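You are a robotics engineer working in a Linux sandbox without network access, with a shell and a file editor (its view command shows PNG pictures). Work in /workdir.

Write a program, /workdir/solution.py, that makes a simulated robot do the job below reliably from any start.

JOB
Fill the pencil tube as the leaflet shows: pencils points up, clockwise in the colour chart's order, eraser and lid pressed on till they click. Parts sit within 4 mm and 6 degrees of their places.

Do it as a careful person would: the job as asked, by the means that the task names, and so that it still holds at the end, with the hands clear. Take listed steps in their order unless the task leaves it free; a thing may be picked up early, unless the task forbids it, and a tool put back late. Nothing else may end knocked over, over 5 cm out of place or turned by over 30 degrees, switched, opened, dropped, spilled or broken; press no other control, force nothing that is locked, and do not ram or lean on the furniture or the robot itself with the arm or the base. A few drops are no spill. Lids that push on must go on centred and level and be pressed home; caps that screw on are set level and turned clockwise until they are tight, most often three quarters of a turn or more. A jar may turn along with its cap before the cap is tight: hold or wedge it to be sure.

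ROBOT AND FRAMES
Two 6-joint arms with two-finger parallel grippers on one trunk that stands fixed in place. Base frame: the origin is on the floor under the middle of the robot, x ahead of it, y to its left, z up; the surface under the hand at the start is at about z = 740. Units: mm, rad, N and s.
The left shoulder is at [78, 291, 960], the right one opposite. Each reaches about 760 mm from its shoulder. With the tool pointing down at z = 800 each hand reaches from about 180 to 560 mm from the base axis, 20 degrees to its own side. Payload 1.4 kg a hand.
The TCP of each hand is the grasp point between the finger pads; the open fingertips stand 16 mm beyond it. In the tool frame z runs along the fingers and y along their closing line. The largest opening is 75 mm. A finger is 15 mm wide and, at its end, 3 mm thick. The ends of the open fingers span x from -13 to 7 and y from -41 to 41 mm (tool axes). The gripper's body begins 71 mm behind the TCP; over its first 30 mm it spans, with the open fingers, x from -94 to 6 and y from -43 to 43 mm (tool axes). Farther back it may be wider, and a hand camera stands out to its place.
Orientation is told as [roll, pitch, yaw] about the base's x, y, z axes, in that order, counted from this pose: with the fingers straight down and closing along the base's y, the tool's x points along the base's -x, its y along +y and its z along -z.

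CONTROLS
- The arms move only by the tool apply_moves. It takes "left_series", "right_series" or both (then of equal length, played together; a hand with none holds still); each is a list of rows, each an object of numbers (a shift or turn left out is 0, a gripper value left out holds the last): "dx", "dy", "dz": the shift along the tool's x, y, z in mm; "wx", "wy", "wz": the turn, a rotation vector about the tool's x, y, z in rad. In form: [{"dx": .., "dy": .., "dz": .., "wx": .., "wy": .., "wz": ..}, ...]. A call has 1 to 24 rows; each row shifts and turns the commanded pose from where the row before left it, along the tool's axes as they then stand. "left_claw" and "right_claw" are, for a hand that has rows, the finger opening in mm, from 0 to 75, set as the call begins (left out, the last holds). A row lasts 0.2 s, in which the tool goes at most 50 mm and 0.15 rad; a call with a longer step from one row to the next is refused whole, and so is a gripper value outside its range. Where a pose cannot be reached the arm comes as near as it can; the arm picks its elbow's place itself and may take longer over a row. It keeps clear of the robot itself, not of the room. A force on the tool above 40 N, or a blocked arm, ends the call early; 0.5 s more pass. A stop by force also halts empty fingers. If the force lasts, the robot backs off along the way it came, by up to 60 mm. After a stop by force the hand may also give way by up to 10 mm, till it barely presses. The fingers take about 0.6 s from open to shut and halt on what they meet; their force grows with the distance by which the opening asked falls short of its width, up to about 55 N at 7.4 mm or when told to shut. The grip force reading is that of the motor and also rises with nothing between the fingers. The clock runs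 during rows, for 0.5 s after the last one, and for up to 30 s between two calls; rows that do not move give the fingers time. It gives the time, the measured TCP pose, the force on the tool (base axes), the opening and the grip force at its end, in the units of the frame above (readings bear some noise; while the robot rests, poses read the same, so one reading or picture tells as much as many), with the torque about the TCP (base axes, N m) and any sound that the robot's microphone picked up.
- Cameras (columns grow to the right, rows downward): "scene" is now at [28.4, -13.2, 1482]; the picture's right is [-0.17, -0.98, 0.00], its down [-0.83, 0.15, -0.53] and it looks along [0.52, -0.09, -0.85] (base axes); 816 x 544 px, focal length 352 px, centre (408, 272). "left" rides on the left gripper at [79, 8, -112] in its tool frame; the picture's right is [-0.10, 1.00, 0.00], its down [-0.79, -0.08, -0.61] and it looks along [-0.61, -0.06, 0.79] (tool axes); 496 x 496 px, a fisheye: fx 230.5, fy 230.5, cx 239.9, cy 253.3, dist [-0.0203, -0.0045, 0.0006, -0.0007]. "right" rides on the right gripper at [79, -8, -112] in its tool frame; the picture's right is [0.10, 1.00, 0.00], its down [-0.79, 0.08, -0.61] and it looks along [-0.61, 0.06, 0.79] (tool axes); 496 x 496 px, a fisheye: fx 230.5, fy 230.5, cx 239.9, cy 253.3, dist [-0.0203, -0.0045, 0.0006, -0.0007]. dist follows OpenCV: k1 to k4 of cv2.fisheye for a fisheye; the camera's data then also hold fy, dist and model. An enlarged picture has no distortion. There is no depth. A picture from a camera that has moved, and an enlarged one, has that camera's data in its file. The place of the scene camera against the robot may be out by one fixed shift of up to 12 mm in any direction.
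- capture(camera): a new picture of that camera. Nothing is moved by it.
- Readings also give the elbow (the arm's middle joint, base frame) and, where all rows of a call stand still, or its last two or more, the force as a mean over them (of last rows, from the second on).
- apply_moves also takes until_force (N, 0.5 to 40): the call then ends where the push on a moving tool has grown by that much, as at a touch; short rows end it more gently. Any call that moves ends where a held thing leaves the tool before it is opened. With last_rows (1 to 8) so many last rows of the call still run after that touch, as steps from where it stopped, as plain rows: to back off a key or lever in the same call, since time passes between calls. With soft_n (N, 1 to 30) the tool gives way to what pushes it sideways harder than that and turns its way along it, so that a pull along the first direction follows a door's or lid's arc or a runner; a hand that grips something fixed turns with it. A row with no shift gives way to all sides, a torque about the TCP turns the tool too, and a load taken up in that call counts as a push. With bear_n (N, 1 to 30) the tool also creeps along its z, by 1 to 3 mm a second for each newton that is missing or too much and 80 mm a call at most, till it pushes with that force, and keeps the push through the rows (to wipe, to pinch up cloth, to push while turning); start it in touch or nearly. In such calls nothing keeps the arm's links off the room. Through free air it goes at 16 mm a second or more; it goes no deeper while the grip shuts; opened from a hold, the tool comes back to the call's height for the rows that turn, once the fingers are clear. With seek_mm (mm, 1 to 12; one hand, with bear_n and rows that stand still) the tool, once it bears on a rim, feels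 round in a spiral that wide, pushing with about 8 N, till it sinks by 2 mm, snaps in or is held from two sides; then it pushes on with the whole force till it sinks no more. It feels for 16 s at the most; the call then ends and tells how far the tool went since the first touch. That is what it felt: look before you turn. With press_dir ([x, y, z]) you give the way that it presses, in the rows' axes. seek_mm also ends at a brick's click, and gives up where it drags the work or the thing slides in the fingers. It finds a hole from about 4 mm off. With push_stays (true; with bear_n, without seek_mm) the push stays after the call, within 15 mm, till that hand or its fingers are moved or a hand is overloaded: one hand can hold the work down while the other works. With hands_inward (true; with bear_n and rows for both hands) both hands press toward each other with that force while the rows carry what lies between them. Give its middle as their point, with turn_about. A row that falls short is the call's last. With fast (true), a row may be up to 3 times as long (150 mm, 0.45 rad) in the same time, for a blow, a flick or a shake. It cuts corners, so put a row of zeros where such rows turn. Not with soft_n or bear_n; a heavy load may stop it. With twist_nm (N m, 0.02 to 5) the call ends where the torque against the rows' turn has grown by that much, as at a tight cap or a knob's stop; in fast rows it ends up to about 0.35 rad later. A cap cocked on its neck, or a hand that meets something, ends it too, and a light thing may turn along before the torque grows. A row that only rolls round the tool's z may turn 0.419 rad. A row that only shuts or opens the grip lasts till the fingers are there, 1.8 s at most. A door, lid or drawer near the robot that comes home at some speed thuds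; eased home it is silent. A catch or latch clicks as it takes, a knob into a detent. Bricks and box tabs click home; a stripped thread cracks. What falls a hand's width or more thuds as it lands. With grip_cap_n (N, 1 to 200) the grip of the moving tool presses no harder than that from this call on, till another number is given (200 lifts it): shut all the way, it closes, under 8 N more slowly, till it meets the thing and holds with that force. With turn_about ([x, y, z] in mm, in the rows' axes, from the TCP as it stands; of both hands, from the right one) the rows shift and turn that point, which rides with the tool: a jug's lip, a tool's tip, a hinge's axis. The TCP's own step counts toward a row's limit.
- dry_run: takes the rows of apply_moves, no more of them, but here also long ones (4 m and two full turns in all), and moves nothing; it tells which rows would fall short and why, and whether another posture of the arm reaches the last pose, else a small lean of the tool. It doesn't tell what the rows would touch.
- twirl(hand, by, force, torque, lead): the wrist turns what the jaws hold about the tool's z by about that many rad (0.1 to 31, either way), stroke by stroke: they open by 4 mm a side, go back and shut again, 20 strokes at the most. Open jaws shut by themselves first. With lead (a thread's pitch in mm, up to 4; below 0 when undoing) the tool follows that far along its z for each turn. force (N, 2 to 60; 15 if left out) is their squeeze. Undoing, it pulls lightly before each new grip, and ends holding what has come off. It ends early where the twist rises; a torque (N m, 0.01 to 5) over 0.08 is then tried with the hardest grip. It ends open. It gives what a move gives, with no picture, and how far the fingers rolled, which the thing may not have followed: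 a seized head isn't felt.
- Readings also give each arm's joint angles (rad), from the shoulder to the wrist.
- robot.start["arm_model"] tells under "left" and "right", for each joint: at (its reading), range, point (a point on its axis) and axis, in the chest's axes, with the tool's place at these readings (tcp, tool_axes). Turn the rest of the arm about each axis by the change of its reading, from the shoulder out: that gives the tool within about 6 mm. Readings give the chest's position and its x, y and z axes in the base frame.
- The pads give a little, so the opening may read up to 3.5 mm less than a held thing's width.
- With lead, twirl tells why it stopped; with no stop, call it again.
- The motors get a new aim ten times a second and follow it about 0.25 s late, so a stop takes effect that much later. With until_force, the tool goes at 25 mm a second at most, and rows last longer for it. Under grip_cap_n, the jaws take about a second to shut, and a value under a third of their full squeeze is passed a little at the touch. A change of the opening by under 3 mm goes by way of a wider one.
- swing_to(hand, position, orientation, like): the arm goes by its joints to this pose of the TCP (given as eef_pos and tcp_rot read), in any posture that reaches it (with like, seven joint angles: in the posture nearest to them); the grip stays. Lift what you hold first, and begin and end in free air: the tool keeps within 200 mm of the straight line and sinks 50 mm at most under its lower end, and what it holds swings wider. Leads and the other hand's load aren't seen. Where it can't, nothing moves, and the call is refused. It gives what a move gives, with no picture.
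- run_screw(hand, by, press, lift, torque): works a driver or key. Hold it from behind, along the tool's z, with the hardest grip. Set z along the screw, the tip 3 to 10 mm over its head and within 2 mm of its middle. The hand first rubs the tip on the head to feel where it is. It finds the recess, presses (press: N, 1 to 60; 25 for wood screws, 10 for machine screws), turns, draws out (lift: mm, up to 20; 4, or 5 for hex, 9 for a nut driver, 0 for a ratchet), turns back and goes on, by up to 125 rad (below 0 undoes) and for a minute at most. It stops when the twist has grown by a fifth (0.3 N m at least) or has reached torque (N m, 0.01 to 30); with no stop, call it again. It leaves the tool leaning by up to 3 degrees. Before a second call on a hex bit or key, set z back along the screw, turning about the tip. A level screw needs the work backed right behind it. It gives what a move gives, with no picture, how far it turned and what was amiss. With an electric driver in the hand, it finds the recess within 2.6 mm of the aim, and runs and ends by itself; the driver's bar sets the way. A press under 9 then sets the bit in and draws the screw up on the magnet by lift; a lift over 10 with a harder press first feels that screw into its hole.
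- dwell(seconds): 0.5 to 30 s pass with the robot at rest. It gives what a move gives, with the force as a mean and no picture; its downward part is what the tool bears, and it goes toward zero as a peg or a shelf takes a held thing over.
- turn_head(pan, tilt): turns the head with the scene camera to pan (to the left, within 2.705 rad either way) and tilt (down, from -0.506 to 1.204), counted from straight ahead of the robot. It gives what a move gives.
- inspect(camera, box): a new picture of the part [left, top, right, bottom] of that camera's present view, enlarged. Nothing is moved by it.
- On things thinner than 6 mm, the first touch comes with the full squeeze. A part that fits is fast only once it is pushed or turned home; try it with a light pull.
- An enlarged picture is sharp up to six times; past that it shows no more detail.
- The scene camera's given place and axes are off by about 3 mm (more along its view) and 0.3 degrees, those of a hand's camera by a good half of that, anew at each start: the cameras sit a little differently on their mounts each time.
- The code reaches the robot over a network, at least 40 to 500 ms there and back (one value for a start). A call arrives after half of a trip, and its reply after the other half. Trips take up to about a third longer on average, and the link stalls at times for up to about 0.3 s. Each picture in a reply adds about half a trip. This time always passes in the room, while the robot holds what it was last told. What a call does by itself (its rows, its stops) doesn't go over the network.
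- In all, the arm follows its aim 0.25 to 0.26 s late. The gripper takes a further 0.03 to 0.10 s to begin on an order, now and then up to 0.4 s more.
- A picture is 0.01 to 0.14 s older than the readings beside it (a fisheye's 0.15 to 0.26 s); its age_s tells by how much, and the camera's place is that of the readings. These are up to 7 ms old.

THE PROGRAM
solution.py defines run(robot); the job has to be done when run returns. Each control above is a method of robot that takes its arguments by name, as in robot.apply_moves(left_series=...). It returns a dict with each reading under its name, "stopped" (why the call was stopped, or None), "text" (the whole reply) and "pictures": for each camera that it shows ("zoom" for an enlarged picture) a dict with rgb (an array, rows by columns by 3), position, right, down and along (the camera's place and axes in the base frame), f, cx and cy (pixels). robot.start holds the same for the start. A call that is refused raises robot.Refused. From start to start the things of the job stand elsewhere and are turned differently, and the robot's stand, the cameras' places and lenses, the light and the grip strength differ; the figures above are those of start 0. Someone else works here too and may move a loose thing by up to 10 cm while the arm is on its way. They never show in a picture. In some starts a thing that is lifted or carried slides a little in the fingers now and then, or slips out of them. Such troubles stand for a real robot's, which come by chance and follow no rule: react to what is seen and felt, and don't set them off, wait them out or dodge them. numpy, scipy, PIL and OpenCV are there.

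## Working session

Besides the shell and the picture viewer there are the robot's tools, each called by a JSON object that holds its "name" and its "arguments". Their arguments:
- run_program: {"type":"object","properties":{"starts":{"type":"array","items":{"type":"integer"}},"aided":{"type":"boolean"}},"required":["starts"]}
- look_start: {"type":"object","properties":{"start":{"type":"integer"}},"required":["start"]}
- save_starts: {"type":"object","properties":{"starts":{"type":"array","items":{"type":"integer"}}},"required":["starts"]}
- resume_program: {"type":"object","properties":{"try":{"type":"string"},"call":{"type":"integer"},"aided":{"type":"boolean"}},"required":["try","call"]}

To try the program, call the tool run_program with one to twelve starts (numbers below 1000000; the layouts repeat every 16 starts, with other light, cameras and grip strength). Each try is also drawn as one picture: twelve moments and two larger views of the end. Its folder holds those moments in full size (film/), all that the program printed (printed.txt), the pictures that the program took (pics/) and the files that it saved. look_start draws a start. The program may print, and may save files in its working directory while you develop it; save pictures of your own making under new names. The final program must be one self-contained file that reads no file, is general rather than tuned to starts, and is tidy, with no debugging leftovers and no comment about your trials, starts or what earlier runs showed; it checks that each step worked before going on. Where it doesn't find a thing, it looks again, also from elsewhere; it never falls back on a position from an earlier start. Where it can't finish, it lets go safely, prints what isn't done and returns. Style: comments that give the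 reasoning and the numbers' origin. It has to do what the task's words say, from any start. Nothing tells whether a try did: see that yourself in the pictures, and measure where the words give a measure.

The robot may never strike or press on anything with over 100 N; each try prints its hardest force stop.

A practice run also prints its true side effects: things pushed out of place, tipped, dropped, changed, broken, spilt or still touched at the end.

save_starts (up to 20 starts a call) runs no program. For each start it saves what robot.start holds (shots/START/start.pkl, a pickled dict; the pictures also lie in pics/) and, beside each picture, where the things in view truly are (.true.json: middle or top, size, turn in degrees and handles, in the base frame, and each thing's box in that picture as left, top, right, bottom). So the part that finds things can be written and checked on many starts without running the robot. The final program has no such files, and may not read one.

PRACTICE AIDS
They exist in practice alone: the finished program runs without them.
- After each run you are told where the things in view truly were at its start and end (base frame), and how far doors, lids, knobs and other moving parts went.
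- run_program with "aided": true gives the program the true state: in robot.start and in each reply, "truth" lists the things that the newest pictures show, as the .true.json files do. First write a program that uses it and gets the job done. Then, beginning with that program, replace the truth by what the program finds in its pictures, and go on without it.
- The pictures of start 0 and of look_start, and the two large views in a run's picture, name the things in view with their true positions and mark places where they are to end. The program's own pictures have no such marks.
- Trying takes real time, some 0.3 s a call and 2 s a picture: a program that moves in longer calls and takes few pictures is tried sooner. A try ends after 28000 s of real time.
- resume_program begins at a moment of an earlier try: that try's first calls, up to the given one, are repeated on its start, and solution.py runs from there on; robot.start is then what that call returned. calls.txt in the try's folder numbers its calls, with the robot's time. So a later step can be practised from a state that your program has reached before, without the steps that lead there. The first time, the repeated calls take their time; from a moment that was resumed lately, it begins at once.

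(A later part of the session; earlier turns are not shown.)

```bash
cd /workdir; grep -n "MOCK\|PRINT\|== " mock/11/log.txt | cut -c1-160 | sed -n 1,90p
```

```text
18:26 == fit tube
20:27 == take tube 75
32:38 == approach 1.0114897375187266
37:42 == insert 1.0114897375187266
41:45 == sink 1.0114897375187266
51:54 == release
59:63 == fit insert
61:64 == take insert 32
73:75 == approach 1.0114909318743535
78:79 == insert 1.0114909318743535
83:83 == sink 1.0114909318743535
104:103 == release
112:112 == fit eraser
114:113 == take eraser 40
126:124 == approach 0.8614914936371416
132:129 == insert 0.8614914936371416
136:132 == sink 0.8614914936371416
137:MOCK dropped eraser
147:143 PRINT eraser: the eraser has slid in the fingers
148:143 == recover
156:152 == fit eraser
160:162 == take eraser 40
175:177 == set_down
187:MOCK set down eraser [ 339.  -117.1  748.6] [ 0.9 -0.4 -0. ]
196:208 == take eraser 40
208:220 == approach 1.0114870265062212
214:226 == insert 1.0114870265062212
218:229 == sink 1.0114870265062212
232:246 == sink 1.0114870265062212
243:260 == sink 1.0114870265062212
254:274 == sink 1.0114870265062212
265:288 == sink 1.0114870265062212
267:MOCK unreachable [ 0.2  0.9  2.4 -0.2 -0.5 -0.1] (np.float64(0.6561164153063648), np.float64(-1.2680063548712042)) [ 0.2  0.9  2.4 -0.2 -0.5 -0.2]
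268:MOCK unreachable [ 0.2  0.9  2.4 -0.1 -0.5 -0.1] (np.float64(0.6565579302053175), np.float64(-11.087467543137507)) [ 0.2  0.9  2.4 -0.2 -0.5 -0.1]
278:306 == sink 1.0114870265062212
286:317 PRINT eraser: the eraser has slid in the fingers
287:317 == recover
293:324 == fit eraser
294:324 == set_down
305:MOCK set down eraser [383.5 -17.1 747.6] [0.3 0.8 0.4]
314:353 == take eraser 40
327:365 == approach -0.5713051026820435
332:370 == insert -0.5713051026820435
336:373 == sink -0.5713051026820435
351:391 == sink -0.5713051026820435
359:401 PRINT eraser: the insert is not where it was
360:401 == recover
362:MOCK set down eraser [453.7 -56.  742.7] [ 0.3 -0.2  0.9]
368:410 == fit eraser
372:420 == take eraser 40
384:431 == approach -1.4713319639206095
389:435 == insert -1.4713319639206095
393:438 == sink -1.4713319639206095
406:454 == sink -1.4713319639206095
416:467 == sink -1.4713319639206095
427:481 == sink -1.4713319639206095
438:495 == sink -1.4713319639206095
449:509 == sink -1.4713319639206095
458:521 PRINT eraser: the eraser does not go home on the insert
459:521 == recover
461:MOCK set down eraser [288.5  62.9 747.5] [ 0.7 -0.5  0.5]
468:530 == fit eraser
472:540 == take eraser 40
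485:552 == approach 0.8614984282536801
491:557 == insert 0.8614984282536801
495:560 == sink 0.8614984282536801
501:564 == release
509:573 == fit lid
511:574 == take lid 75
523:585 == approach 1.0114959499808736
535:596 == insert 1.0114959499808736
539:599 == sink 1.0114959499808736
548:606 == release
556:615 PRINT The pencil tube is filled and closed.
```

```bash
cd /workdir; sed -n 156,235p mock/11/log.txt | cut -c1-190
```

```text
152 == fit eraser
153 LOOK scene f1905 eraser:q0.30/34 d28.2 
154 LOOK scene f1905 eraser:q0.30/34 d27.6 
162 LOOK scene f1912 eraser:q0.80/26 d0.0 
162 == take eraser 40
163 TRAVEL right t=80.8 to [ 595.4 -126.8  860.8] room 0.42 w40.0 
164 LOOK right f1828 eraser:q0.80/48 d0.1 
165  sr 6.0 3.2 8.4 -23.9 > -0.0 1.0 -1.0 r -2 -5 -6 
166  sr 6.0 3.2 9.4 -24.9 > -0.7 1.4 -0.8 r 1 -4 -2 
167 LOOK right f2024 eraser:q0.80/48 d0.0 
168  sr 2.5 3.8 13.6 -35.6 > -0.4 0.3 -1.4 r -2 3 1 
169 LOOK right f2043 eraser:q0.80/48 d0.0 
170 CONFIRM eraser True g1.00 [611.  -97.  748.5]
171  sr 1.8 2.6 8.4 -17.6 > -0.4 1.3 -1.5 r -3 3 35 
172 LOOK right f1980 eraser:q0.80/48 d0.0 
173  sr 1.5 -0.4 1.3 -4.0 > 1.5 1.4 2.9 r 5 -7 3 F 0 0 0 push 0 z 756.5 
174  sr 1.5 1.5 1.4 -1.6 > 1.9 1.0 3.3 r 4 -9 1 F 0 0 0 push 0 z 751.6 
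176 CLAW right (0, 40) w16.5 grip 0 F[0 0 0] 
177  sr 8.0 0.0 0.0 35.0 > 0.1 -0.0 0.8 r -4 9 3 
177 == set_down
179 TRAVEL right t=91.6 to [ 250.  -539.7 1054. ] room 0.74 w16.5 
181 LOOK right f1534 eraser:q0.30/27 d5.2 | [-483.6  166.8  297. ] lean [-622 -769] sd [5.  3.4 6.8]
182 LOOK right f850 eraser:q0.30/27 d5.4 | [-483.6  166.8  297. ] lean [-622 -769] sd [10.3  3.4 11.3]
184 TRAVEL right t=95.0 to [ 346.  -116.2  801.7] room 0.53 w16.5 
185  sr 2.0 0.1 -0.0 -18.4 > -0.5 -0.6 -0.9 r -1 2 -0 
186  sr 2.0 -0.4 -0.6 -19.3 > -0.3 -0.5 -0.9 r -1 1 -0 
187  sr 1.5 -0.3 -0.5 -4.0 > 0.7 0.3 0.8 r 4 -4 2 F 0 0 0 push 0 z 4.7 
188  sr 1.5 0.7 0.3 -4.0 > 0.5 0.2 0.1 r 4 -4 4 F 0 0 0 push 0 z 0.6 
189  sr 1.5 0.5 0.2 -4.0 > 0.3 0.0 -0.2 r 4 -4 4 F 0 0 0 push 0 z -3.2 
190  sr 1.5 0.3 0.0 -4.0 > 0.4 0.1 0.3 r 5 -5 6 F 0 0 0 push 0 z -7.5 
191  sr 1.5 0.4 0.1 -3.9 > 0.6 0.3 0.3 r 6 -7 6 F 0 0 0 push 0 z -11.7 
MOCK set down eraser [ 339.  -117.1  748.6] [ 0.9 -0.4 -0. ]
193 CLAW right (40,) w40 grip 0 F[0 0 0] 
194  sr 8.0 -5.7 6.3 23.2 > -0.3 0.6 0.6 r -7 8 -8 
195  sr 8.0 -3.0 3.4 11.9 > 0.4 1.6 1.2 r 3 -3 2 
196  sr 8.0 -2.6 5.0 13.1 > 0.1 1.1 1.0 r 3 -2 0 
197 TRAVEL right t=104.0 to [ 249.8 -539.6 1054. ] room 0.74 w40.0 
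199 LOOK scene f1912 eraser:q0.30/50 d4.8 
200 LOOK scene f1912 eraser:q0.30/50 d4.8 
208 LOOK scene f1912 eraser:q0.80/48 d0.0 
208 == take eraser 40
209 TRAVEL right t=107.6 to [ 388.7 -141.1  811.1] room 0.37 w40.0 
210 LOOK right f1828 eraser:q0.80/32 d0.3 
211  sr 2.5 -21.4 10.0 -35.0 > 0.1 0.9 -0.3 r 1 1 7 
212 LOOK right f2032 eraser:q0.80/48 d0.1 
213 CONFIRM eraser True g1.00 [ 339.  -117.1  748.6]
214  sr 1.8 -12.4 6.9 -13.8 > -0.5 0.3 -0.3 r 0 1 2 
215 LOOK right f2031 eraser:q0.80/50 d0.0 
216  sr 1.5 -0.5 0.3 -4.0 > -0.4 0.4 0.9 r 1 0 2 F 0 0 0 push 0 z 758.0 
217  sr 1.5 -0.4 0.4 -2.4 > -0.5 0.3 0.6 r 1 1 2 F 0 0 0 push 0 z 755.0 
219 CLAW right (0, 40) w16.5 grip 0 F[0 0 0] 
220  sr 8.0 0.0 0.0 35.0 > -0.3 -0.1 0.8 r -4 11 -0 
220 == approach 1.0114870265062212
222 TRAVEL right t=118.0 to [ 516.  -103.6  912.9] room 0.78 w16.5 
223 LOOK right f1368 eraser:q0.80/39 d0.0 | [  3.6  -2.8 141.2] lean [-4  6] sd [2.1 2.6 1.7]
224 LOOK right f495 eraser:q0.80/39 d0.0 insert:q0.80/83 d0.0 tube:q0.80/80 d0.1 | [  3.6  -2.7 141.3] lean [-4  6] sd [0.6 0.3 0.2]
225  sr 1.5 -1.7 -1.5 -11.1 > -0.2 -0.4 -1.2 r -1 2 10 
226  sr 1.5 -1.9 -1.8 -12.3 > -0.5 -0.2 -1.5 r -0 3 22 
226 == insert 1.0114870265062212
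227 LOOK right f710 eraser:q0.80/39 d0.0 insert:q0.80/50 d0.0 tube:q0.80/70 d0.0 | [  0.3  -0.4 120.5] lean [0 3] sd [0.6 0.2 0.2]
228 LOOK scene f1905 eraser:hid insert:q0.80/63 d0.0 tube:q0.80/108 d0.0 | [  0.3  -0.4 120.5] lean [0 3] sd [0.6 0.3 0.2]
229  sr 0.6 -0.5 -0.2 -6.0 > -0.1 -0.0 -0.7 r 3 -3 21 
229 == sink 1.0114870265062212
230  sr 0.6 -0.1 -0.0 -4.0 > -0.1 -0.0 -0.9 r 2 2 21 F 0 0 0 push 0 z 112.1 
231  sr 0.6 -0.1 -0.0 -4.1 > -0.1 -0.0 -1.1 r 3 -1 21 F 0 0 0 push 0 z 109.2 
232  sr 0.6 -0.1 -0.0 -3.0 > -0.2 -0.0 -1.0 r 3 -3 21 F 0 0 0 push 0 z 107.2 
233  sr 0.6 -0.2 -0.1 -3.0 > -0.2 -0.1 -0.9 r 3 -5 21 F 0 0 0 push 0 z 105.1 
237 LOOK right f1043 eraser:q0.30/11 d45.2 insert:hid tube:q0.80/50 d0.0 | [  0.1  -0.1 105.1] lean [ 4 -3] sd [2.3 0.6 2.1]
238 LOOK scene f1905 eraser:q0.30/34 d66.9 insert:q0.80/57 d0.0 tube:q0.80/67 d0.0 | [  0.1  -0.1 105.1] lean [ 4 -3] sd [2.3 0.6 2.1]
239  sr 1.2 -0.1 -0.1 5.9 > -0.1 -0.0 0.6 r 3 -2 -1 
240 LOOK scene f1905 eraser:q0.30/34 d65.3 insert:q0.80/60 d0.0 | [  0.1  -0.1 110.4] lean [ 3 -1] sd [2.4 1.2 2.5]
241 LOOK right f1003 eraser:q0.30/11 d45.2 insert:hid | [  0.1  -0.1 110.4] lean [ 3 -1] sd [2.4 1.3 2.5]
242  sr 1.5 -0.0 0.1 -4.0 > 1.2 0.3 1.5 r 5 -12 -1 F 0 0 0 push 0 z 104.7 
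243  sr 1.5 1.2 0.3 -1.1 > 1.3 0.3 1.8 r 5 -14 -1 F 0 0 0 push 0 z 101.7 
245 LOOK right f1041 eraser:q0.30/11 d45.6 insert:hid tube:q0.80/56 d0.0 | [ -0.3   0.8 101.7] lean [  8 -12] sd [2.7 1.4 2.2]
246 LOOK scene f1905 eraser:q0.30/34 d67.3 insert:q0.80/60 d0.0 tube:q0.80/67 d0.0 | [ -0.3   0.8 101.7] lean [  8 -12] sd [2.4 0.7 2.2]
246 == sink 1.0114870265062212
247  sr 0.6 0.7 0.1 1.3 > -0.0 -0.1 0.1 r 5 -5 55 F 0 0 0 push 0 z 102.9 
251 LOOK right f1014 eraser:hid insert:hid tube:q0.80/32 d0.0 | [  0.    0.1 102.9] lean [ 6 -3] sd [3.7 0.9 2.7]
252 LOOK scene f1905 eraser:q0.30/34 d125.6 insert:q0.80/71 d0.0 tube:q0.80/124 d0.0 | [  0.    0.1 102.9] lean [ 6 -3] sd [3.7 0.9 2.7]
```

```bash
cd /workdir/dev; ls parts; cat parts/*job*.py 2>/dev/null | head -420
```

```text
0_head.py
1_arm.py
2_shapes.py
3_picture.py
4_world.py
5_rig.py
6_find.py
7_job.py

# ------------------------------------------------------------------ the job

# base: what a part goes on; seat: the height of its foot there; mouth: the height at which it
# enters; play: how far it can sit off centre; grip: the height of the pads on it; width: its
# width there; opening: of the fingers around it; squeeze and press: newtons for holding it
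# and for pressing it home (the eraser clicks at about 6 and the lid at 12).
Part = namedtuple("Part", "base seat mouth play grip width opening squeeze press")
PARTS = {"tube": Part("holder", 9.6, 30, 1.0, 50, 57, 75, 12, 0),
         "insert": Part("tube", 3.6, 88, 0.8, 99, 12, 32, 25, 0),
         "eraser": Part("insert", 104, 112, 0.4, 19, 17, 40, 40, 8),
         **dict.fromkeys(PENCILS, Part("insert", 2.8, 79.8, 0.7, 150, 7, 19, 20, 0)),
         "lid": Part("tube", 68.5, 88, 0.4, 108, 58.6, 75, 25, 14)}  # in the leaflet's order
Plan = namedtuple("Plan", "arm grip tilt taking fitting")
HOPELESS = -0.5  # merits of poses run from 1 (roomy) over 0 (touching) to -1 (out of reach)
PULL = 7.0  # a light pull: plain to see, yet the eraser stays on its pin and the tube in the holder
POINTS = 178  # the height of the pencils' points in the insert
# Where a pencil changes hands (given by the left hand): here all joints have 0.8 rad to spare.
HANDOVER = np.array([460.0, -17, 1000]), unit(np.array([0.113, -0.782, 0.614]))
PAD = np.array([-3.0, 0, 5])  # the middle of the pads in the tool's axes
# How far a part may shift and turn between the pads, in the tool's axes, as it is taken or carried.
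SETTLING = spread((1.5, 0.4, 1.5), (0.012, 0.03, 0.012))
SLIP = spread((1.5, 0.1, 1.5), (0.004, 0.03, 0.004))
# How far the tube and the insert can be nudged within their play.
NUDGE = spread((0.4, 0.4, 0.2), (0.005, 0.005, 0.03))


def gripping(point, heading, tilt):
    """The tool's pose with the middle of its pads at a point."""
    return hand_pose(point, heading, tilt) @ frame(-PAD)


def above_table(grip, gap):
    """A grip, raised if need be so that the fingertips keep a gap from the table."""
    return shifted(grip, Z * max(TABLE + gap - carry(grip, FINGERS[1].skin)[:, 2].min(), 0))


def figures(name, pose):
    """A part's figures for taking it at a pose. A lying insert would swing out if held by its post."""
    if name == "insert" and not stands(pose):
        return PARTS[name]._replace(grip=66, width=49.6, opening=75, squeeze=45)
    return PARTS[name]


def grip_at(name, pose, tilt, way, skew=0):
    """The grip on a part at a pose.

    way is the heading if the part stands; if it lies, +1 leans the fingers toward its top and
    -1 toward its foot, and skew turns them off that line. A lying pencil is taken 50 mm from its
    foot, between the tray's racks, and 4 mm high, which keeps the fingertips off the tray's floor.
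    """
    if name in PENCILS and not stands(pose):
        point = carry(pose, 50 * Z) + 4 * Z
    else:
        point = carry(pose, Z * (SHAPES[name].height / 2 if skew else figures(name, pose).grip))
    heading = way if stands(pose) else bearing(way * pose[:3, 2]) + skew
    return above_table(gripping(point, heading, tilt), -2)


def backed(pose, distance):
    """A tool pose drawn back between the planes of its pads, a little steeper than the fingers."""
    return pose @ frame(-distance * (Z + 0.25 * X))


class Job:
    """The leaflet's steps, each with its checks."""

    def __init__(self, robot):
        self.rig = Rig(robot)
        self.world, self.arms = self.rig.world, list(self.rig.arms.values())
        self.finder = Finder(self.rig)
        self.first_hole, self.pressed = 0, set()
        self.veer = 0  # turns the liked headings, so that a step that keeps failing goes another way

    def other(self, arm):
        return self.arms[arm is self.arms[0]]

    # -- where things go

    def mouth(self, name):
        """Where a part's foot enters its base, in the base's axes."""
        if name in PENCILS:
            return HOLES[(self.first_hole - PENCILS.index(name)) % 10]
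        return Z * PARTS[name].mouth

    def seat(self, name):
        return self.mouth(name) + Z * (PARTS[name].seat - PARTS[name].mouth)

    def foot(self, name):
        """A part's foot as seen from its mouth."""
        return self.world.relative(name, PARTS[name].base)[:3, 3] - self.mouth(name)

    def entered(self, name):
        foot = self.foot(name)
        return foot[2] < 1 and np.hypot(*foot[:2]) < 3.5

    def may_be_fast(self, name):
        """A click between two calls goes unheard, so any pressed part this far down may have latched."""
        x, y, z = self.world.relative(name, PARTS[name].base)[:3, 3] - self.seat(name)
        return PARTS[name].press and np.hypot(x, y) < 6 and z < 5

    def is_home(self, name):
        """Within 3 mm and 4 degrees of its seat, which leaves the task's bounds a margin.

        A pencil's height is seen to about 3 mm only; one that sticks does so far higher up.
        """
        pose = self.world.relative(name, PARTS[name].base)
        x, y, z = pose[:3, 3] - self.seat(name)
        seated = np.hypot(x, y) < 3 and z < (7 if name in PENCILS else 3)
        upright = pose[2, 2] > np.cos(np.radians(4))
        return seated and upright and (name in self.pressed or not PARTS[name].press)

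    def clear_height(self, name):
        """How far above its mouth a part's foot clears all that stands in the tube."""
        return 25 + (POINTS + 4 - PARTS[name].mouth if name in (*PENCILS, "lid") else 0)

    def over(self, arm, height, heading):
        """The tool's pose that holds its part upright, with the foot at a height above its mouth."""
        name = arm.holds
        foot = self.world.pose(PARTS[name].base) @ frame(self.mouth(name) + Z * height)
        tool = self.world.relative(arm.side + " tool", name)
        return foot @ frame(turn=Z * (heading + np.pi / 2 - bearing((foot @ tool)[:3, 1]))) @ tool

    def heading(self, arm):
        return bearing(self.rig.tool(arm)[:, 1]) - np.pi / 2

    def on_load(self, arm, height=0):
        """The point of the held part's axis at a height above its foot, in the tool's axes."""
        return carry(self.world.relative(arm.holds, arm.side + " tool"), Z * height)

    def hold(self, arm):
        """Height of the pads on the held part, and the tool's tilt when that stands upright."""
        tool = self.world.relative(arm.side + " tool", arm.holds)
        return carry(tool, PAD)[2], np.arctan2(-tool[2, 0], -tool[2, 2])

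    # -- planning

    def reach(self, arm, pose):
        q = self.world.joints(arm, pose)
        if room_left(q) < 0.02:
            raise Setback(f"the {arm.side} arm cannot reach that far")
        return q

    def ease(self, arm, poses, opening, ignore):
        """Up to 1: how much room an arm has at these poses, in its joints and among the parts."""
        joints = [self.world.joints(arm, pose) for pose in poses]
        if any(q is None for q in joints):
            return -1
        # An elbow at 0.55 rad is only 6 mm from full stretch, which the arm's error may use up.
        room = min(min(room_left(q), q[2] - 0.55) for q in joints)
        if room < 0.08:
            return -1
        obstacles = self.world.obstacles(arm, ignore)
        gap = min(self.world.clearance(arm, q, obstacles, opening, coarse=False) for q in joints)
        return min(room / 0.35, gap / 20, 1)

    def best_heading(self, arm, point, tilt, rise, opening, ignore, liked):
        """The roomiest heading for a grip at a point, the nearer to the liked one the better."""
        def merit(heading):
            grip = gripping(point, heading, tilt)
            poses = [grip, backed(grip, 60), shifted(grip, Z * rise)]
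            return self.ease(arm, poses, opening, ignore) - 0.25 * abs(wrap(heading - liked - self.veer))
        headings = bearing(point - arm.shoulder[:3, 3]) + np.linspace(-0.9, 0.9, 13)
        return max((merit(heading), heading) for heading in headings)

    def fitting_heading(self, arm, name, tilt):
        """From which side to fit a part: best across the scene camera's view, for two views."""
        part = PARTS[name]
        base = carry(self.world.pose(part.base), self.mouth(name) * [1, 1, 0])
        liked = bearing(base - self.world.pose("scene")[:3, 3]) - arm.outward * 1.1
        low = POINTS + 18 if name in PENCILS else part.seat + part.grip
        high = part.mouth + part.grip + self.clear_height(name)
        return self.best_heading(arm, base + Z * low, tilt, high - low, part.opening,
                                 [name, part.base, *PENCILS], liked)

    def picking_heading(self, arm, name, tilt):
        point = carry(self.world.pose(name), Z * PARTS[name].grip)
        return self.best_heading(arm, point, tilt, 40, PARTS[name].opening, [name, PARTS[name].base],
                                 bearing(point - arm.shoulder[:3, 3]))

    def fitting_tilt(self, arm, name):
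        """The merit and the tilt of the grip that suits the fitting best."""
        return max((self.fitting_heading(arm, name, tilt)[0] - 0.5 * abs(tilt - 0.8), tilt)
                   for tilt in (0.8, 0.95, 1.1, 1.25))

    def suits(self, arm):
        """Whether the job can go on from the hold that an arm has on its part."""
        name, (height, tilt) = arm.holds, self.hold(arm)
        if name in PENCILS and height < 100:
            return tilt > 0 and self.fitting_tilt(self.other(arm), name)[0] > HOPELESS
        if name == "insert" and height < 80:  # fingers on its body do not fit into the tube
            return False
        return self.entered(name) or self.fitting_heading(arm, name, tilt)[0] > HOPELESS

    def grip_on(self, name, *how):
        """The grip on a part where it is now."""
        return grip_at(name, self.world.pose(name), *how)

    def ease_at(self, arm, name, grip):
        opening = figures(name, self.world.pose(name)).opening
        return self.ease(arm, [grip, backed(grip, 65)], opening, PENCILS if name in PENCILS else [name])

    def plans(self, name):
        """The ways to take a loose part: arm, grip, and the merits of taking and of fitting it."""
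        for arm in self.arms:
            if stands(self.world.pose(name)):
                for tilt in (0.45, 0.6, 0.75, 0.9, 1.05, 1.2):
                    merit, heading = self.picking_heading(arm, name, tilt)
                    yield Plan(arm, partial(self.grip_on, name, tilt, heading), tilt,
                               merit, self.fitting_heading(arm, name, tilt)[0])
                continue
            # A pencil has to change hands, as no wrist can both take it and stand it up. A round
            # part that has fallen over is taken with the fingers leaning back, to be stood up.
            handed = name in PENCILS and self.fitting_tilt(self.other(arm), name)[0]
            # The insert is stood on the table first; with less lean, the hand would get there before it.
            back = (-0.5, -0.65 if name == "insert" else -0.35)
            tilts = (0, 0.2, 0.45, 0.6, 0.75) + (() if name in PENCILS else (0.9, *back))
            # Only the eraser is slim enough to slide into line between pads that close on it askew.
            skews = (0, 0.35, -0.35) if name == "eraser" else (0,)
            for tilt, way, skew in itertools.product(tilts, (1, -1), skews):
                grip, fitting = partial(self.grip_on, name, tilt, way, skew), -1
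                if way > 0 and name in PENCILS:
                    fitting = handed
                elif way > 0 > tilt and not skew:
                    tilt += np.pi / 2
                    fitting = self.fitting_heading(arm, name, tilt)[0]
                yield Plan(arm, grip, tilt, self.ease_at(arm, name, grip()) - abs(skew) / 2, fitting)

    def bare_places(self, arm, taker, tilt, picture):
        """Tool poses at a tilt that put the load on bare wood, with how well taker can take it there."""
        name, world = arm.holds, self.world
        held, back = world.relative(name, arm.side + " tool"), inverse(world.pose("scene"))
        others = world.obstacles(arm)
        for spot, heading in itertools.product(table_grid(40), np.linspace(-2, 2, 11)):
            grip = gripping(spot, heading, tilt)
            skin = carry(grip @ held, SHAPES[name].skin)
            grip = above_table(shifted(grip, Z * (TABLE - skin[:, 2].min())), 0)
            around = (skin[::3, None] * [1, 1, 0] + circle(35, TABLE, 6)).reshape(-1, 3)
            if (np.percentile(picture.like("wood", carry(back, around)), 2) < 0.25
                    or SHAPES[name].distance(carry(inverse(grip @ held), others)) < 30):
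                continue
            placing = self.ease_at(arm, name, grip)
            if placing > 0:
                again = ((0.6, bearing(spot - taker.shoulder[:3, 3])) if stands(grip @ held)
                         else (0.6 if name in PENCILS else -0.5, 1))
                taking = self.ease_at(taker, name, grip_at(name, grip @ held, *again))
                yield min(placing, taking) - abs(spot[1]) / 2000 - abs(heading) / 20, grip

    def bare_place(self, arm, taker):
        """The tool's pose for putting its load down: standing if it can be, and else lying."""
        picture, tilt = self.rig.enlarged("scene", None), self.hold(arm)[1]
        for lean in (tilt, tilt - np.sign(tilt) * np.pi / 2)[arm.holds in PENCILS:]:
            if options := list(self.bare_places(arm, taker, lean, picture)):
                return max(options, key=lambda option: option[0])[1]
        raise Setback(f"there is no room to put the {arm.holds} down")

    # -- measuring

    def see_load(self, arm, cameras):
        """Measure how the held part sits in the fingers now; it may have slid on the way."""
        for widening in (2, 6):
            self.world.loosen(arm.holds, widening * SLIP, self.rig.tool(arm))
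            if any(self.rig.look(camera, [arm.holds])[arm.holds] for camera in cameras):
                return
        raise Setback(f"the {arm.holds} is not seen in the hand")

    def round_mouth(self, name):
        """Points to enlarge: the rim of a part's base, and the part from there to 45 mm up."""
        world, base = self.world, PARTS[name].base
        skin, sunk = SHAPES[name].skin, max(-self.foot(name)[2], 0)
        rim = circle(40, 30, 12) if base == "holder" else circle(29, 76, 12)
        near_mouth = skin[(skin[:, 2] > sunk - 10) & (skin[:, 2] < sunk + 45)]
        return np.vstack([carry(world.pose(name), near_mouth), carry(world.pose(base), rim)])

    def gauge(self, arm, cameras, slip):
        """Measure the held part together with its base; gives the foot's place from the mouth.

        If one of them is not where it should be, both cameras look again with more leeway.
        """
        name, world = arm.holds, self.world
        base = PARTS[name].base
        names = [name, base] if base == "holder" else [name, base, world.parent[base]]
        focus = self.round_mouth(name)
        for widening in (0, 1.5, 6):
            world.loosen(name, max(slip, widening) * SLIP, self.rig.tool(arm))
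            if widening:
                world.loosen(base, NUDGE)
            looks = [self.rig.look(camera, names, focus) for camera in cameras]
            based = any(seen[base] or (base == "insert" and seen["tube"]) for seen in looks)
            verdicts = [seen[name] for seen in looks]
            # A part that is merely hidden keeps its estimate, as does a round one in its mouth.
            if based and (False not in verdicts or (widening and any(verdicts))
                          or (name not in PENCILS and self.entered(name))):
                return self.foot(name)
            cameras = [arm.side, "scene"]
        raise Setback(f"the {name} has slid in the fingers" if based else f"the {base} is not where it was")

    def follow_turn(self):
        """The holes look alike every 36 degrees, so the pencils in them tell how the insert is turned."""
        world = self.world
        seated = [name for name in PENCILS if world.knows(name) and world.parent[name] == "insert"]
        if not seated:
            return
        insert = world.pose("insert")
        picture = self.rig.picture("scene", carry(insert, np.vstack([HOLES, HOLES + 80 * Z])), 10)
        view = world.relative("insert", "scene")
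        shaft = np.vstack([circle(2, z, 4) for z in range(30, 71, 10)])

        def merit(turn):
            return sum(picture.share(name, carry(view @ frame(turn=Z * turn), self.mouth(name) + shaft))
                       for name in seated) - 0.2 * abs(turn)
        turn = max(np.radians(np.arange(-180, 180, 3)), key=merit)
        if abs(turn) > 0.12:  # less than that is within this measure's scatter
            world.attach("insert", "tube", insert @ frame(turn=Z * turn), NUDGE + spread(0, (0, 0, 0.05)))

    # -- single actions

    def take(self, arm, name, grip, opening):
        """Close in on a part and grip it. grip() gives the tool's pose from the newest estimate."""
        rig, world, part = self.rig, self.world, figures(name, self.world.pose(name))
        turn = 0.025 if name in PENCILS else 0.12  # the pads must lie along a pencil
        unsure = np.sqrt(np.trace(world.doubt(name, arm.side)[0][:3, :3])) > 8
        arm.opening = opening
        roomy = room_left(world.joints(arm, backed(grip(), 110))) > 0.08
        ready = self.reach(arm, backed(grip(), 110 if unsure and roomy else 65))
        rig.travel(arm, ready, **{arm.side + "_claw": opening})
        for distance, within, stride in ((60, 6, 14), (24, 2.5, 14), (0, 1.8, 7))[0 if unsure else 1:]:
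            self.finder.see_closely(name, arm.side)
            if name == "eraser" and distance == 0 and not stands(world.pose(name)):
                self.finder.check_ends(name, arm.side)
            rig.glide(arm, above_table(backed(grip(), distance), 5), PAD, within, turn, stride)
        rig.look(arm.side, [name])  # the fingers may hide it by now
        rig.glide(arm, above_table(grip(), 5), PAD, 2.2, turn)
        if above_table(grip(), 3)[2, 3] > grip()[2, 3]:
            self.lower(arm, grip())
        rig.claw(arm, 0, part.squeeze)
        if not -5 < arm.width - part.width < 2.5:
            raise Setback(f"the fingers shut to {arm.width:.0f} mm on the {name}")
        arm.holds = name
        pose, tool = world.pose(name), rig.tool(arm)
        at_pads = carry(pose, Z * carry(inverse(pose), carry(tool, PAD))[2])
        if name not in PENCILS and not stands(pose):  # the pads have turned it into their line
            askew = np.arcsin(pose[:3, 2] @ tool[:3, 1]) * unit(np.cross(tool[:3, 1], pose[:3, 2]))
            pose = frame(at_pads, askew) @ shifted(pose, -at_pads)
        centred = shifted(pose, -tool[:3, 1] * carry(inverse(tool), at_pads)[1])
        world.attach(name, arm.side + " tool", centred, SETTLING, tool)

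    def lift(self, arm, height):
        self.rig.glide(arm, shifted(self.rig.tool(arm), Z * height), PAD, 8)

    def lower(self, arm, pose):
        """Go down to a pose in short steps, or until the table bears the fingers or their load."""
        rig = self.rig
        for _ in range(5):
            height = rig.tool(arm)[2, 3] - pose[2, 3]
            rig.steer(arm, shifted(pose, Z * max(height - 4, 0)), PAD, allowance(1.5, 0.03), 4, 0.5)
            if not 1 < rig.tool(arm)[2, 3] - pose[2, 3] < height - 1.2:
                break
        rig.relax(arm)

    def back_off(self, arm, opening):
        """Open the fingers and draw them off what is between them."""
        arm.holds = None
        self.rig.claw(arm, opening)
        self.rig.glide(arm, backed(self.rig.tool(arm), 48), PAD, 8, stride=20, leg=25)

    def set_down(self, arm, taker):
        """Put the held part on the table, lowering it until the table bears it, and let go."""
        rig, name = self.rig, arm.holds
        rig.park(arm)
        with suppress(Setback):  # even unseen it has to be put down
            self.see_load(arm, [arm.side])
        grip = self.bare_place(arm, taker)
        rig.travel(arm, self.reach(arm, shifted(grip, 45 * Z)))
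        with suppress(Setback):  # held up, it has met the table early
            rig.glide(arm, shifted(grip, 8 * Z), PAD, 2, 0.03, leg=20)
        self.lower(arm, shifted(grip, -12 * Z))
        pose = self.world.pose(name)
        gap = carry(pose, SHAPES[name].skin)[:, 2].min() - TABLE
        self.world.attach(name, None, shifted(pose, -Z * gap), spread(4, 0.03))
        self.back_off(arm, 75 if arm.width > 40 else PARTS[name].opening)
        rig.park(arm)

    def pick(self, name):
        """Take a loose part, if possible with a hold from which the job can go on."""
        plans = list(self.plans(name))
        direct = [plan for plan in plans if min(plan.taking, plan.fitting) > HOPELESS]

        def merit(plan):  # a tilt of 0.6 rad keeps both the hand's camera off the table and the wrist low
            return (min(plan.taking, plan.fitting) if direct else plan.taking) - 0.5 * abs(plan.tilt - 0.6)
        plan = max(direct or plans, key=merit)
        if plan.taking <= HOPELESS:
            raise Setback(f"no hand reaches the {name}")
        self.take(plan.arm, name, plan.grip, figures(name, self.world.pose(name)).opening)
        if not self.entered(name):
            self.lift(plan.arm, 35)
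        return plan.arm

    def hand_over(self, giver):
        """Pass a pencil to the other hand, which takes it from above, next to its point."""
        rig, world, name = self.rig, self.world, giver.holds
        rig.look(giver.side, [name])  # midway between the pads, it shows how that camera sits
        taker = self.other(giver)
        tilt = self.fitting_tilt(taker, name)[1]
        origin, axis = (v * [1, giver.outward, 1] for v in HANDOVER)
        held, options = world.relative(giver.side + " tool", name), []
        on_flats = bearing(held[:, 1]) - np.pi / 2  # the giver's pads have settled on two flats
        for spin in np.radians(np.arange(0, 360, 20)):
            pose = along(origin, axis) @ frame(turn=Z * spin)
            for flat in on_flats + np.radians(np.arange(0, 360, 60)):
                grip = frame(turn=Z * flat) @ gripping(Z * PARTS[name].grip, 0, tilt)
                room = min(room_left(world.joints(arm, backed(pose @ tool, distance)))
                           for arm, tool in ((giver, held), (taker, grip)) for distance in (0, 65))
                options.append((room, pose @ held, grip))
        _, offer, grip = max(options, key=lambda option: option[0])
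        rig.travel(giver, self.reach(giver, offer))
        world.loosen(giver.side + " tool", 2 * PLAY)  # with its wrist bent up, an arm sags differently
        self.see_load(giver, ["scene", giver.side])  # the giver's own camera sees it end on
        self.take(taker, name, lambda: world.pose(name) @ grip, 30)
        self.back_off(giver, 30)
```

```bash
cd /workdir/dev; sed -n 420,720p parts/7_job.py
```

```text
        self.back_off(giver, 30)
        rig.park(giver)
        return taker

    def approach(self, arm, heading):
        """Carry the held part over its mouth and bring it down to just above that."""
        rig, top = self.rig, self.clear_height(arm.holds)
        rig.travel(arm, self.reach(arm, self.over(arm, top, heading)))
        self.see_load(arm, [arm.side, "scene"])
        self.gauge(arm, ["scene"] if top > 30 else [arm.side], 0)
        if top > 30:  # down between the pencils, in short legs that stay within their gaps
            rig.glide(arm, self.over(arm, top - 15, heading), self.on_load(arm), 1.5)
            self.gauge(arm, [arm.side], 0.1)
            rig.glide(arm, self.over(arm, 14, heading), self.on_load(arm), 2.5, leg=24)
            self.gauge(arm, [arm.side], 0.1)
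        rig.glide(arm, self.over(arm, 7, heading), self.on_load(arm), 1.5, leg=20)

    def sink(self, arm, heading):
        """Lower the held part into its mouth and down to its seat. False if it lands on the rim.

        A step that makes no way is followed by a shorter one with more push: aiming far below
        what bears the part would only drive the hand sideways.
        """
        rig, world, name = self.rig, self.world, arm.holds
        part = PARTS[name]
        # A pencil slides the rest of its way, as the fingers must stay above the others' points.
        end = (POINTS + 18 - self.hold(arm)[0] if name in PENCILS else part.seat) - part.mouth
        # It slides more freely once let go, so it may stall earlier; a catch stalls its part 2 mm up.
        near = end + (9 if name in PENCILS else 3 if part.press else 0)
        clicks, leg, push, unseen = rig.clicks, 4.0, 0, 0
        height = self.foot(name)[2]
        for _ in range(40):
            leg = min(leg, max((height - end) / 2, 3))
            goal = self.over(arm, max(height - leg, end - 1), heading)
            try:
                rig.steer(arm, goal, self.on_load(arm, max(-height, 0)), allowance(0.6), 4, push)
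            except Setback:  # a push may be stopped as a blocked arm
                break
            gone = height - self.foot(name)[2]
            height, unseen, stalled = height - gone, unseen + gone, gone < min(0.3 * leg, 1)
            if height < end + 1.5 or (stalled and height < near) or (part.press and rig.clicks > clicks):
                return True
            if stalled:
                leg, push = 2, push + min(2 + push / 3, 3.5)
            else:
                leg, push = np.clip(1.6 * gone, 2, 9), push * (gone < leg)
            if (stalled and push > 3) or unseen > 20:
                world.loosen(part.base, NUDGE)
                foot, unseen = self.gauge(arm, [arm.side], 0.5), 0
                height = foot[2]
                # On the rim, more push would only build up until the hand jumps aside.
                on_rim = height > (-2 if part.press else -6)
                hopeless = push > (3 if name in PENCILS else 6) or np.hypot(*foot[:2]) > 1.5
                if push > 9 or (on_rim and hopeless):
                    break
        return height < max(end + 3, -15)

    def press_home(self, arm, clicks):
        """Press the held part, harder each time, till there is a new click; failing that, try it."""
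        rig, name, pose = self.rig, arm.holds, self.world.pose(arm.holds)
        for force in PARTS[name].press + np.array([0, 2.5, 5]):
            if rig.clicks == clicks:
                rig.press(arm, self.on_load(arm), force)
                # Its base holds the part still, while the hand may have turned on it.
                self.world.attach(name, arm.side + " tool", pose, SLIP, rig.tool(arm))
        return rig.clicks > clicks or self.holds_fast(arm)

    def holds_fast(self, arm):
        """Try a pressed part with a light pull: if it has clicked home, its base comes along."""
        rig, world, name = self.rig, self.world, arm.holds
        part = PARTS[name]
        self.gauge(arm, [arm.side, "scene"], 0.5)
        down, rest = self.over(arm, part.seat - part.mouth, self.heading(arm)), world.pose(part.base)
        with suppress(Setback):  # however far it gets, it has to be put back
            rig.glide(arm, shifted(down, PULL * Z), self.on_load(arm), 1.2, stride=4)
        world.loosen(part.base, NUDGE + spread((0.5, 0.5, PULL / 2), 0.01))
        world.loosen(name, 0.3 * SLIP, rig.tool(arm))
        for camera in ("scene", arm.side):
            rig.look(camera, [name, part.base], self.round_mouth(name))
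        pose = world.pose(part.base)
        rise, gap = pose[2, 3] - rest[2, 3], world.relative(name, part.base)[2, 3] - part.seat
        self.lower(arm, down)
        world.attach(part.base, world.parent[part.base], shifted(pose, -Z * rise), 2 * NUDGE)
        return rise > max(gap, 2)

    def insert(self, arm, heading):
        """Line the held part up just above its mouth and sink it, afresh if it does not go in."""
        rig, name, clicks = self.rig, arm.holds, self.rig.clicks
        for _ in range(6):
            if self.gauge(arm, [arm.side, "scene"], 0.3)[2] > 0:
                rig.glide(arm, self.over(arm, 2.5, heading), self.on_load(arm), 0.6, stride=4)
            if not (self.sink(arm, heading) or self.may_be_fast(name)):
                rig.relax(arm)
                if name in PENCILS:
                    self.follow_turn()
                rig.glide(arm, self.over(arm, 5, heading), self.on_load(arm), 2, stride=5, leg=12)
            elif not PARTS[name].press or self.press_home(arm, clicks):
                return
        raise Setback(f"the {name} does not go home on the {PARTS[name].base}")

    def release(self, arm):
        """Let go of the held part and measure, from the hand and from the head, that it is home."""
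        rig, world, name = self.rig, self.world, arm.holds
        base, play = PARTS[name].base, PARTS[name].play
        rig.relax(arm)
        if name in PENCILS and np.hypot(*self.gauge(arm, ["scene"], 1)[:2]) > 6:
            raise Setback(f"the {name} has missed its hole")
        held = world.relative(name, base)
        seat, drop = frame(self.seat(name), Z * bearing(held[:, 0])), max(held[2, 3] - PARTS[name].seat, 0)
        leeway = spread((play, play, 2 + min(drop, 4)), (play / 70, play / 70, 0.1))
        world.attach(name, base, world.pose(base) @ seat, leeway)
        self.back_off(arm, PARTS[name].opening)
        for other in {base, world.parent[base]} - {None, "holder"}:
            world.loosen(other, NUDGE)
        from_hand = rig.look(arm.side, [name, base])[name]
        low = from_hand and self.is_home(name)  # the head may take a point behind a pencil for its own
        rig.park(arm)
        if name in PENCILS:  # from above, the hand's camera may have taken a neighbour for it
            world.attach(name, base, world.pose(base) @ seat, leeway)
            self.follow_turn()
        from_head = rig.look("scene", [name, base])[name]
        seen = from_head or (from_hand and (from_head is None or name not in PENCILS))
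        if not seen:  # it may have stuck where it was let go
            leeway = spread((1, 1, 3 + drop / 2), (0.03, 0.03, 0.1))
            world.attach(name, base, world.pose(base) @ held, leeway)
        if not (seen and (low or self.is_home(name))):
            raise Setback(f"the {name} does not sit home")
        if name in PENCILS:  # its hole tells its place better than the pictures do
            world.attach(name, base, world.pose(base) @ seat, leeway)

    # -- the steps

    def fit(self, name):
        """Bring a part home from whatever state it is in, if need be by way of the table."""
        arm = next((arm for arm in self.arms if arm.holds == name), None)
        for _ in range(4):
            if arm is None:
                self.finder.locate(name)
                if self.is_home(name):
                    return
                arm = self.pick(name)
            if self.suits(arm):
                break
            fitter = max(self.arms, key=lambda arm: self.fitting_tilt(arm, name)[0])
            self.set_down(arm, self.other(fitter) if name in PENCILS else fitter)
            arm = None
        else:
            raise Setback(f"no hand reaches both the {name} and the {PARTS[name].base}")
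        if name in PENCILS and self.hold(arm)[0] < 100:
            arm = self.hand_over(arm)
        if self.entered(name):
            heading = self.heading(arm)
        else:
            heading = self.fitting_heading(arm, name, self.hold(arm)[1])[1]
            if name == PENCILS[0]:
                self.choose_first_hole(heading)
            self.approach(arm, heading)
        self.insert(arm, heading)
        self.pressed.add(name)
        self.release(arm)

    def choose_first_hole(self, heading):
        """The last holes, which are the hardest to see, are to face the head and the hand."""
        insert = self.world.pose("insert")
        to_head = unit(self.world.pose("scene")[:2, 3] - insert[:2, 3])
        open_side = bearing(to_head - [np.cos(heading), np.sin(heading)])
        self.first_hole = round((open_side - bearing(insert[:, 0])) / (2 * np.pi / 10) - 0.5)

    def lose(self, arm):
        """The load has slipped out. Over its mouth it may have fallen in, so it is sought there first."""
        name, arm.holds = arm.holds, None
        base = PARTS[name].base
        if self.world.knows(base) and np.hypot(*self.foot(name)[:2]) < 6:
            seat = self.world.pose(base) @ frame(self.seat(name))
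            self.world.attach(name, None, seat, spread((1, 1, 3), 0.02))
        else:
            self.finder.lose(name)

    def recover(self):
        """After a setback: feel what is still held, draw both hands away and find the holder."""
        for arm in sorted(self.arms, key=lambda arm: bool(arm.holds)):
            name = arm.holds
            if name:
                self.rig.claw(arm, 0, arm.squeeze)
                if arm.width < 0.4 * PARTS[name].width:
                    self.lose(arm)
                elif self.world.knows(PARTS[name].base) and self.may_be_fast(name):
                    # Lifted, it could take its base along; so it is left there and taken anew.
                    self.world.attach(name, PARTS[name].base, self.world.pose(name), spread(2, 0.02))
                    arm.holds = None
            if arm.parked:
                continue
            self.rig.relax(arm)
            with suppress(Setback):  # where the straight way out ends, parking seeks another
                if not arm.holds:
                    self.back_off(arm, max(arm.opening, min(arm.width + 12, 75)))
                elif self.world.knows(PARTS[name].base) and np.hypot(*self.foot(name)[:2]) < 60:
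                    self.lift(arm, max(self.clear_height(name) - self.foot(name)[2], 1))
            self.rig.park(arm)
        if self.finder.locate("holder") and self.world.parent.get("insert") == "tube":
            self.world.loosen("insert", spread(0, (0, 0, 0.15)))  # it may have been turned as well
        self.follow_turn()

    def persist(self, name):
        """Try a step several times; True once it has worked."""
        for attempt, self.veer in enumerate((0, 0, 0.6, -0.6, 0, 1.2, -1.2, 0, 0.6, -0.6)):
            if attempt == 3:  # their errors may have been learnt from a part that had just been moved
                self.world.distrust_arms()
            try:
                if attempt or not self.world.knows("holder"):
                    self.recover()
                self.fit(name)
                return True
            except Setback as setback:
                print(f"{name}: {setback}")
        return False

    def work(self):
        """Do all steps in their order; gives the parts that are not fitted."""
        for arm in self.arms:
            with suppress(Setback):  # what it hides then is searched for when its turn comes
                self.rig.park(arm)
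        self.finder.begin()
        left = list(itertools.dropwhile(self.persist, PARTS))
        if left:
            self.leave()
        return left

    def leave(self):
        """Give up safely: put down what is held and get the hands out of the way."""
        for _ in range(3):
            with suppress(Setback):
                self.recover()
            with suppress(Setback):
                for arm in self.arms:
                    if arm.holds:
                        self.set_down(arm, arm)
                return


def run(robot):
    left = Job(robot).work()
    print("Not fitted: " + ", ".join(left) if left else "The pencil tube is filled and closed.")
```

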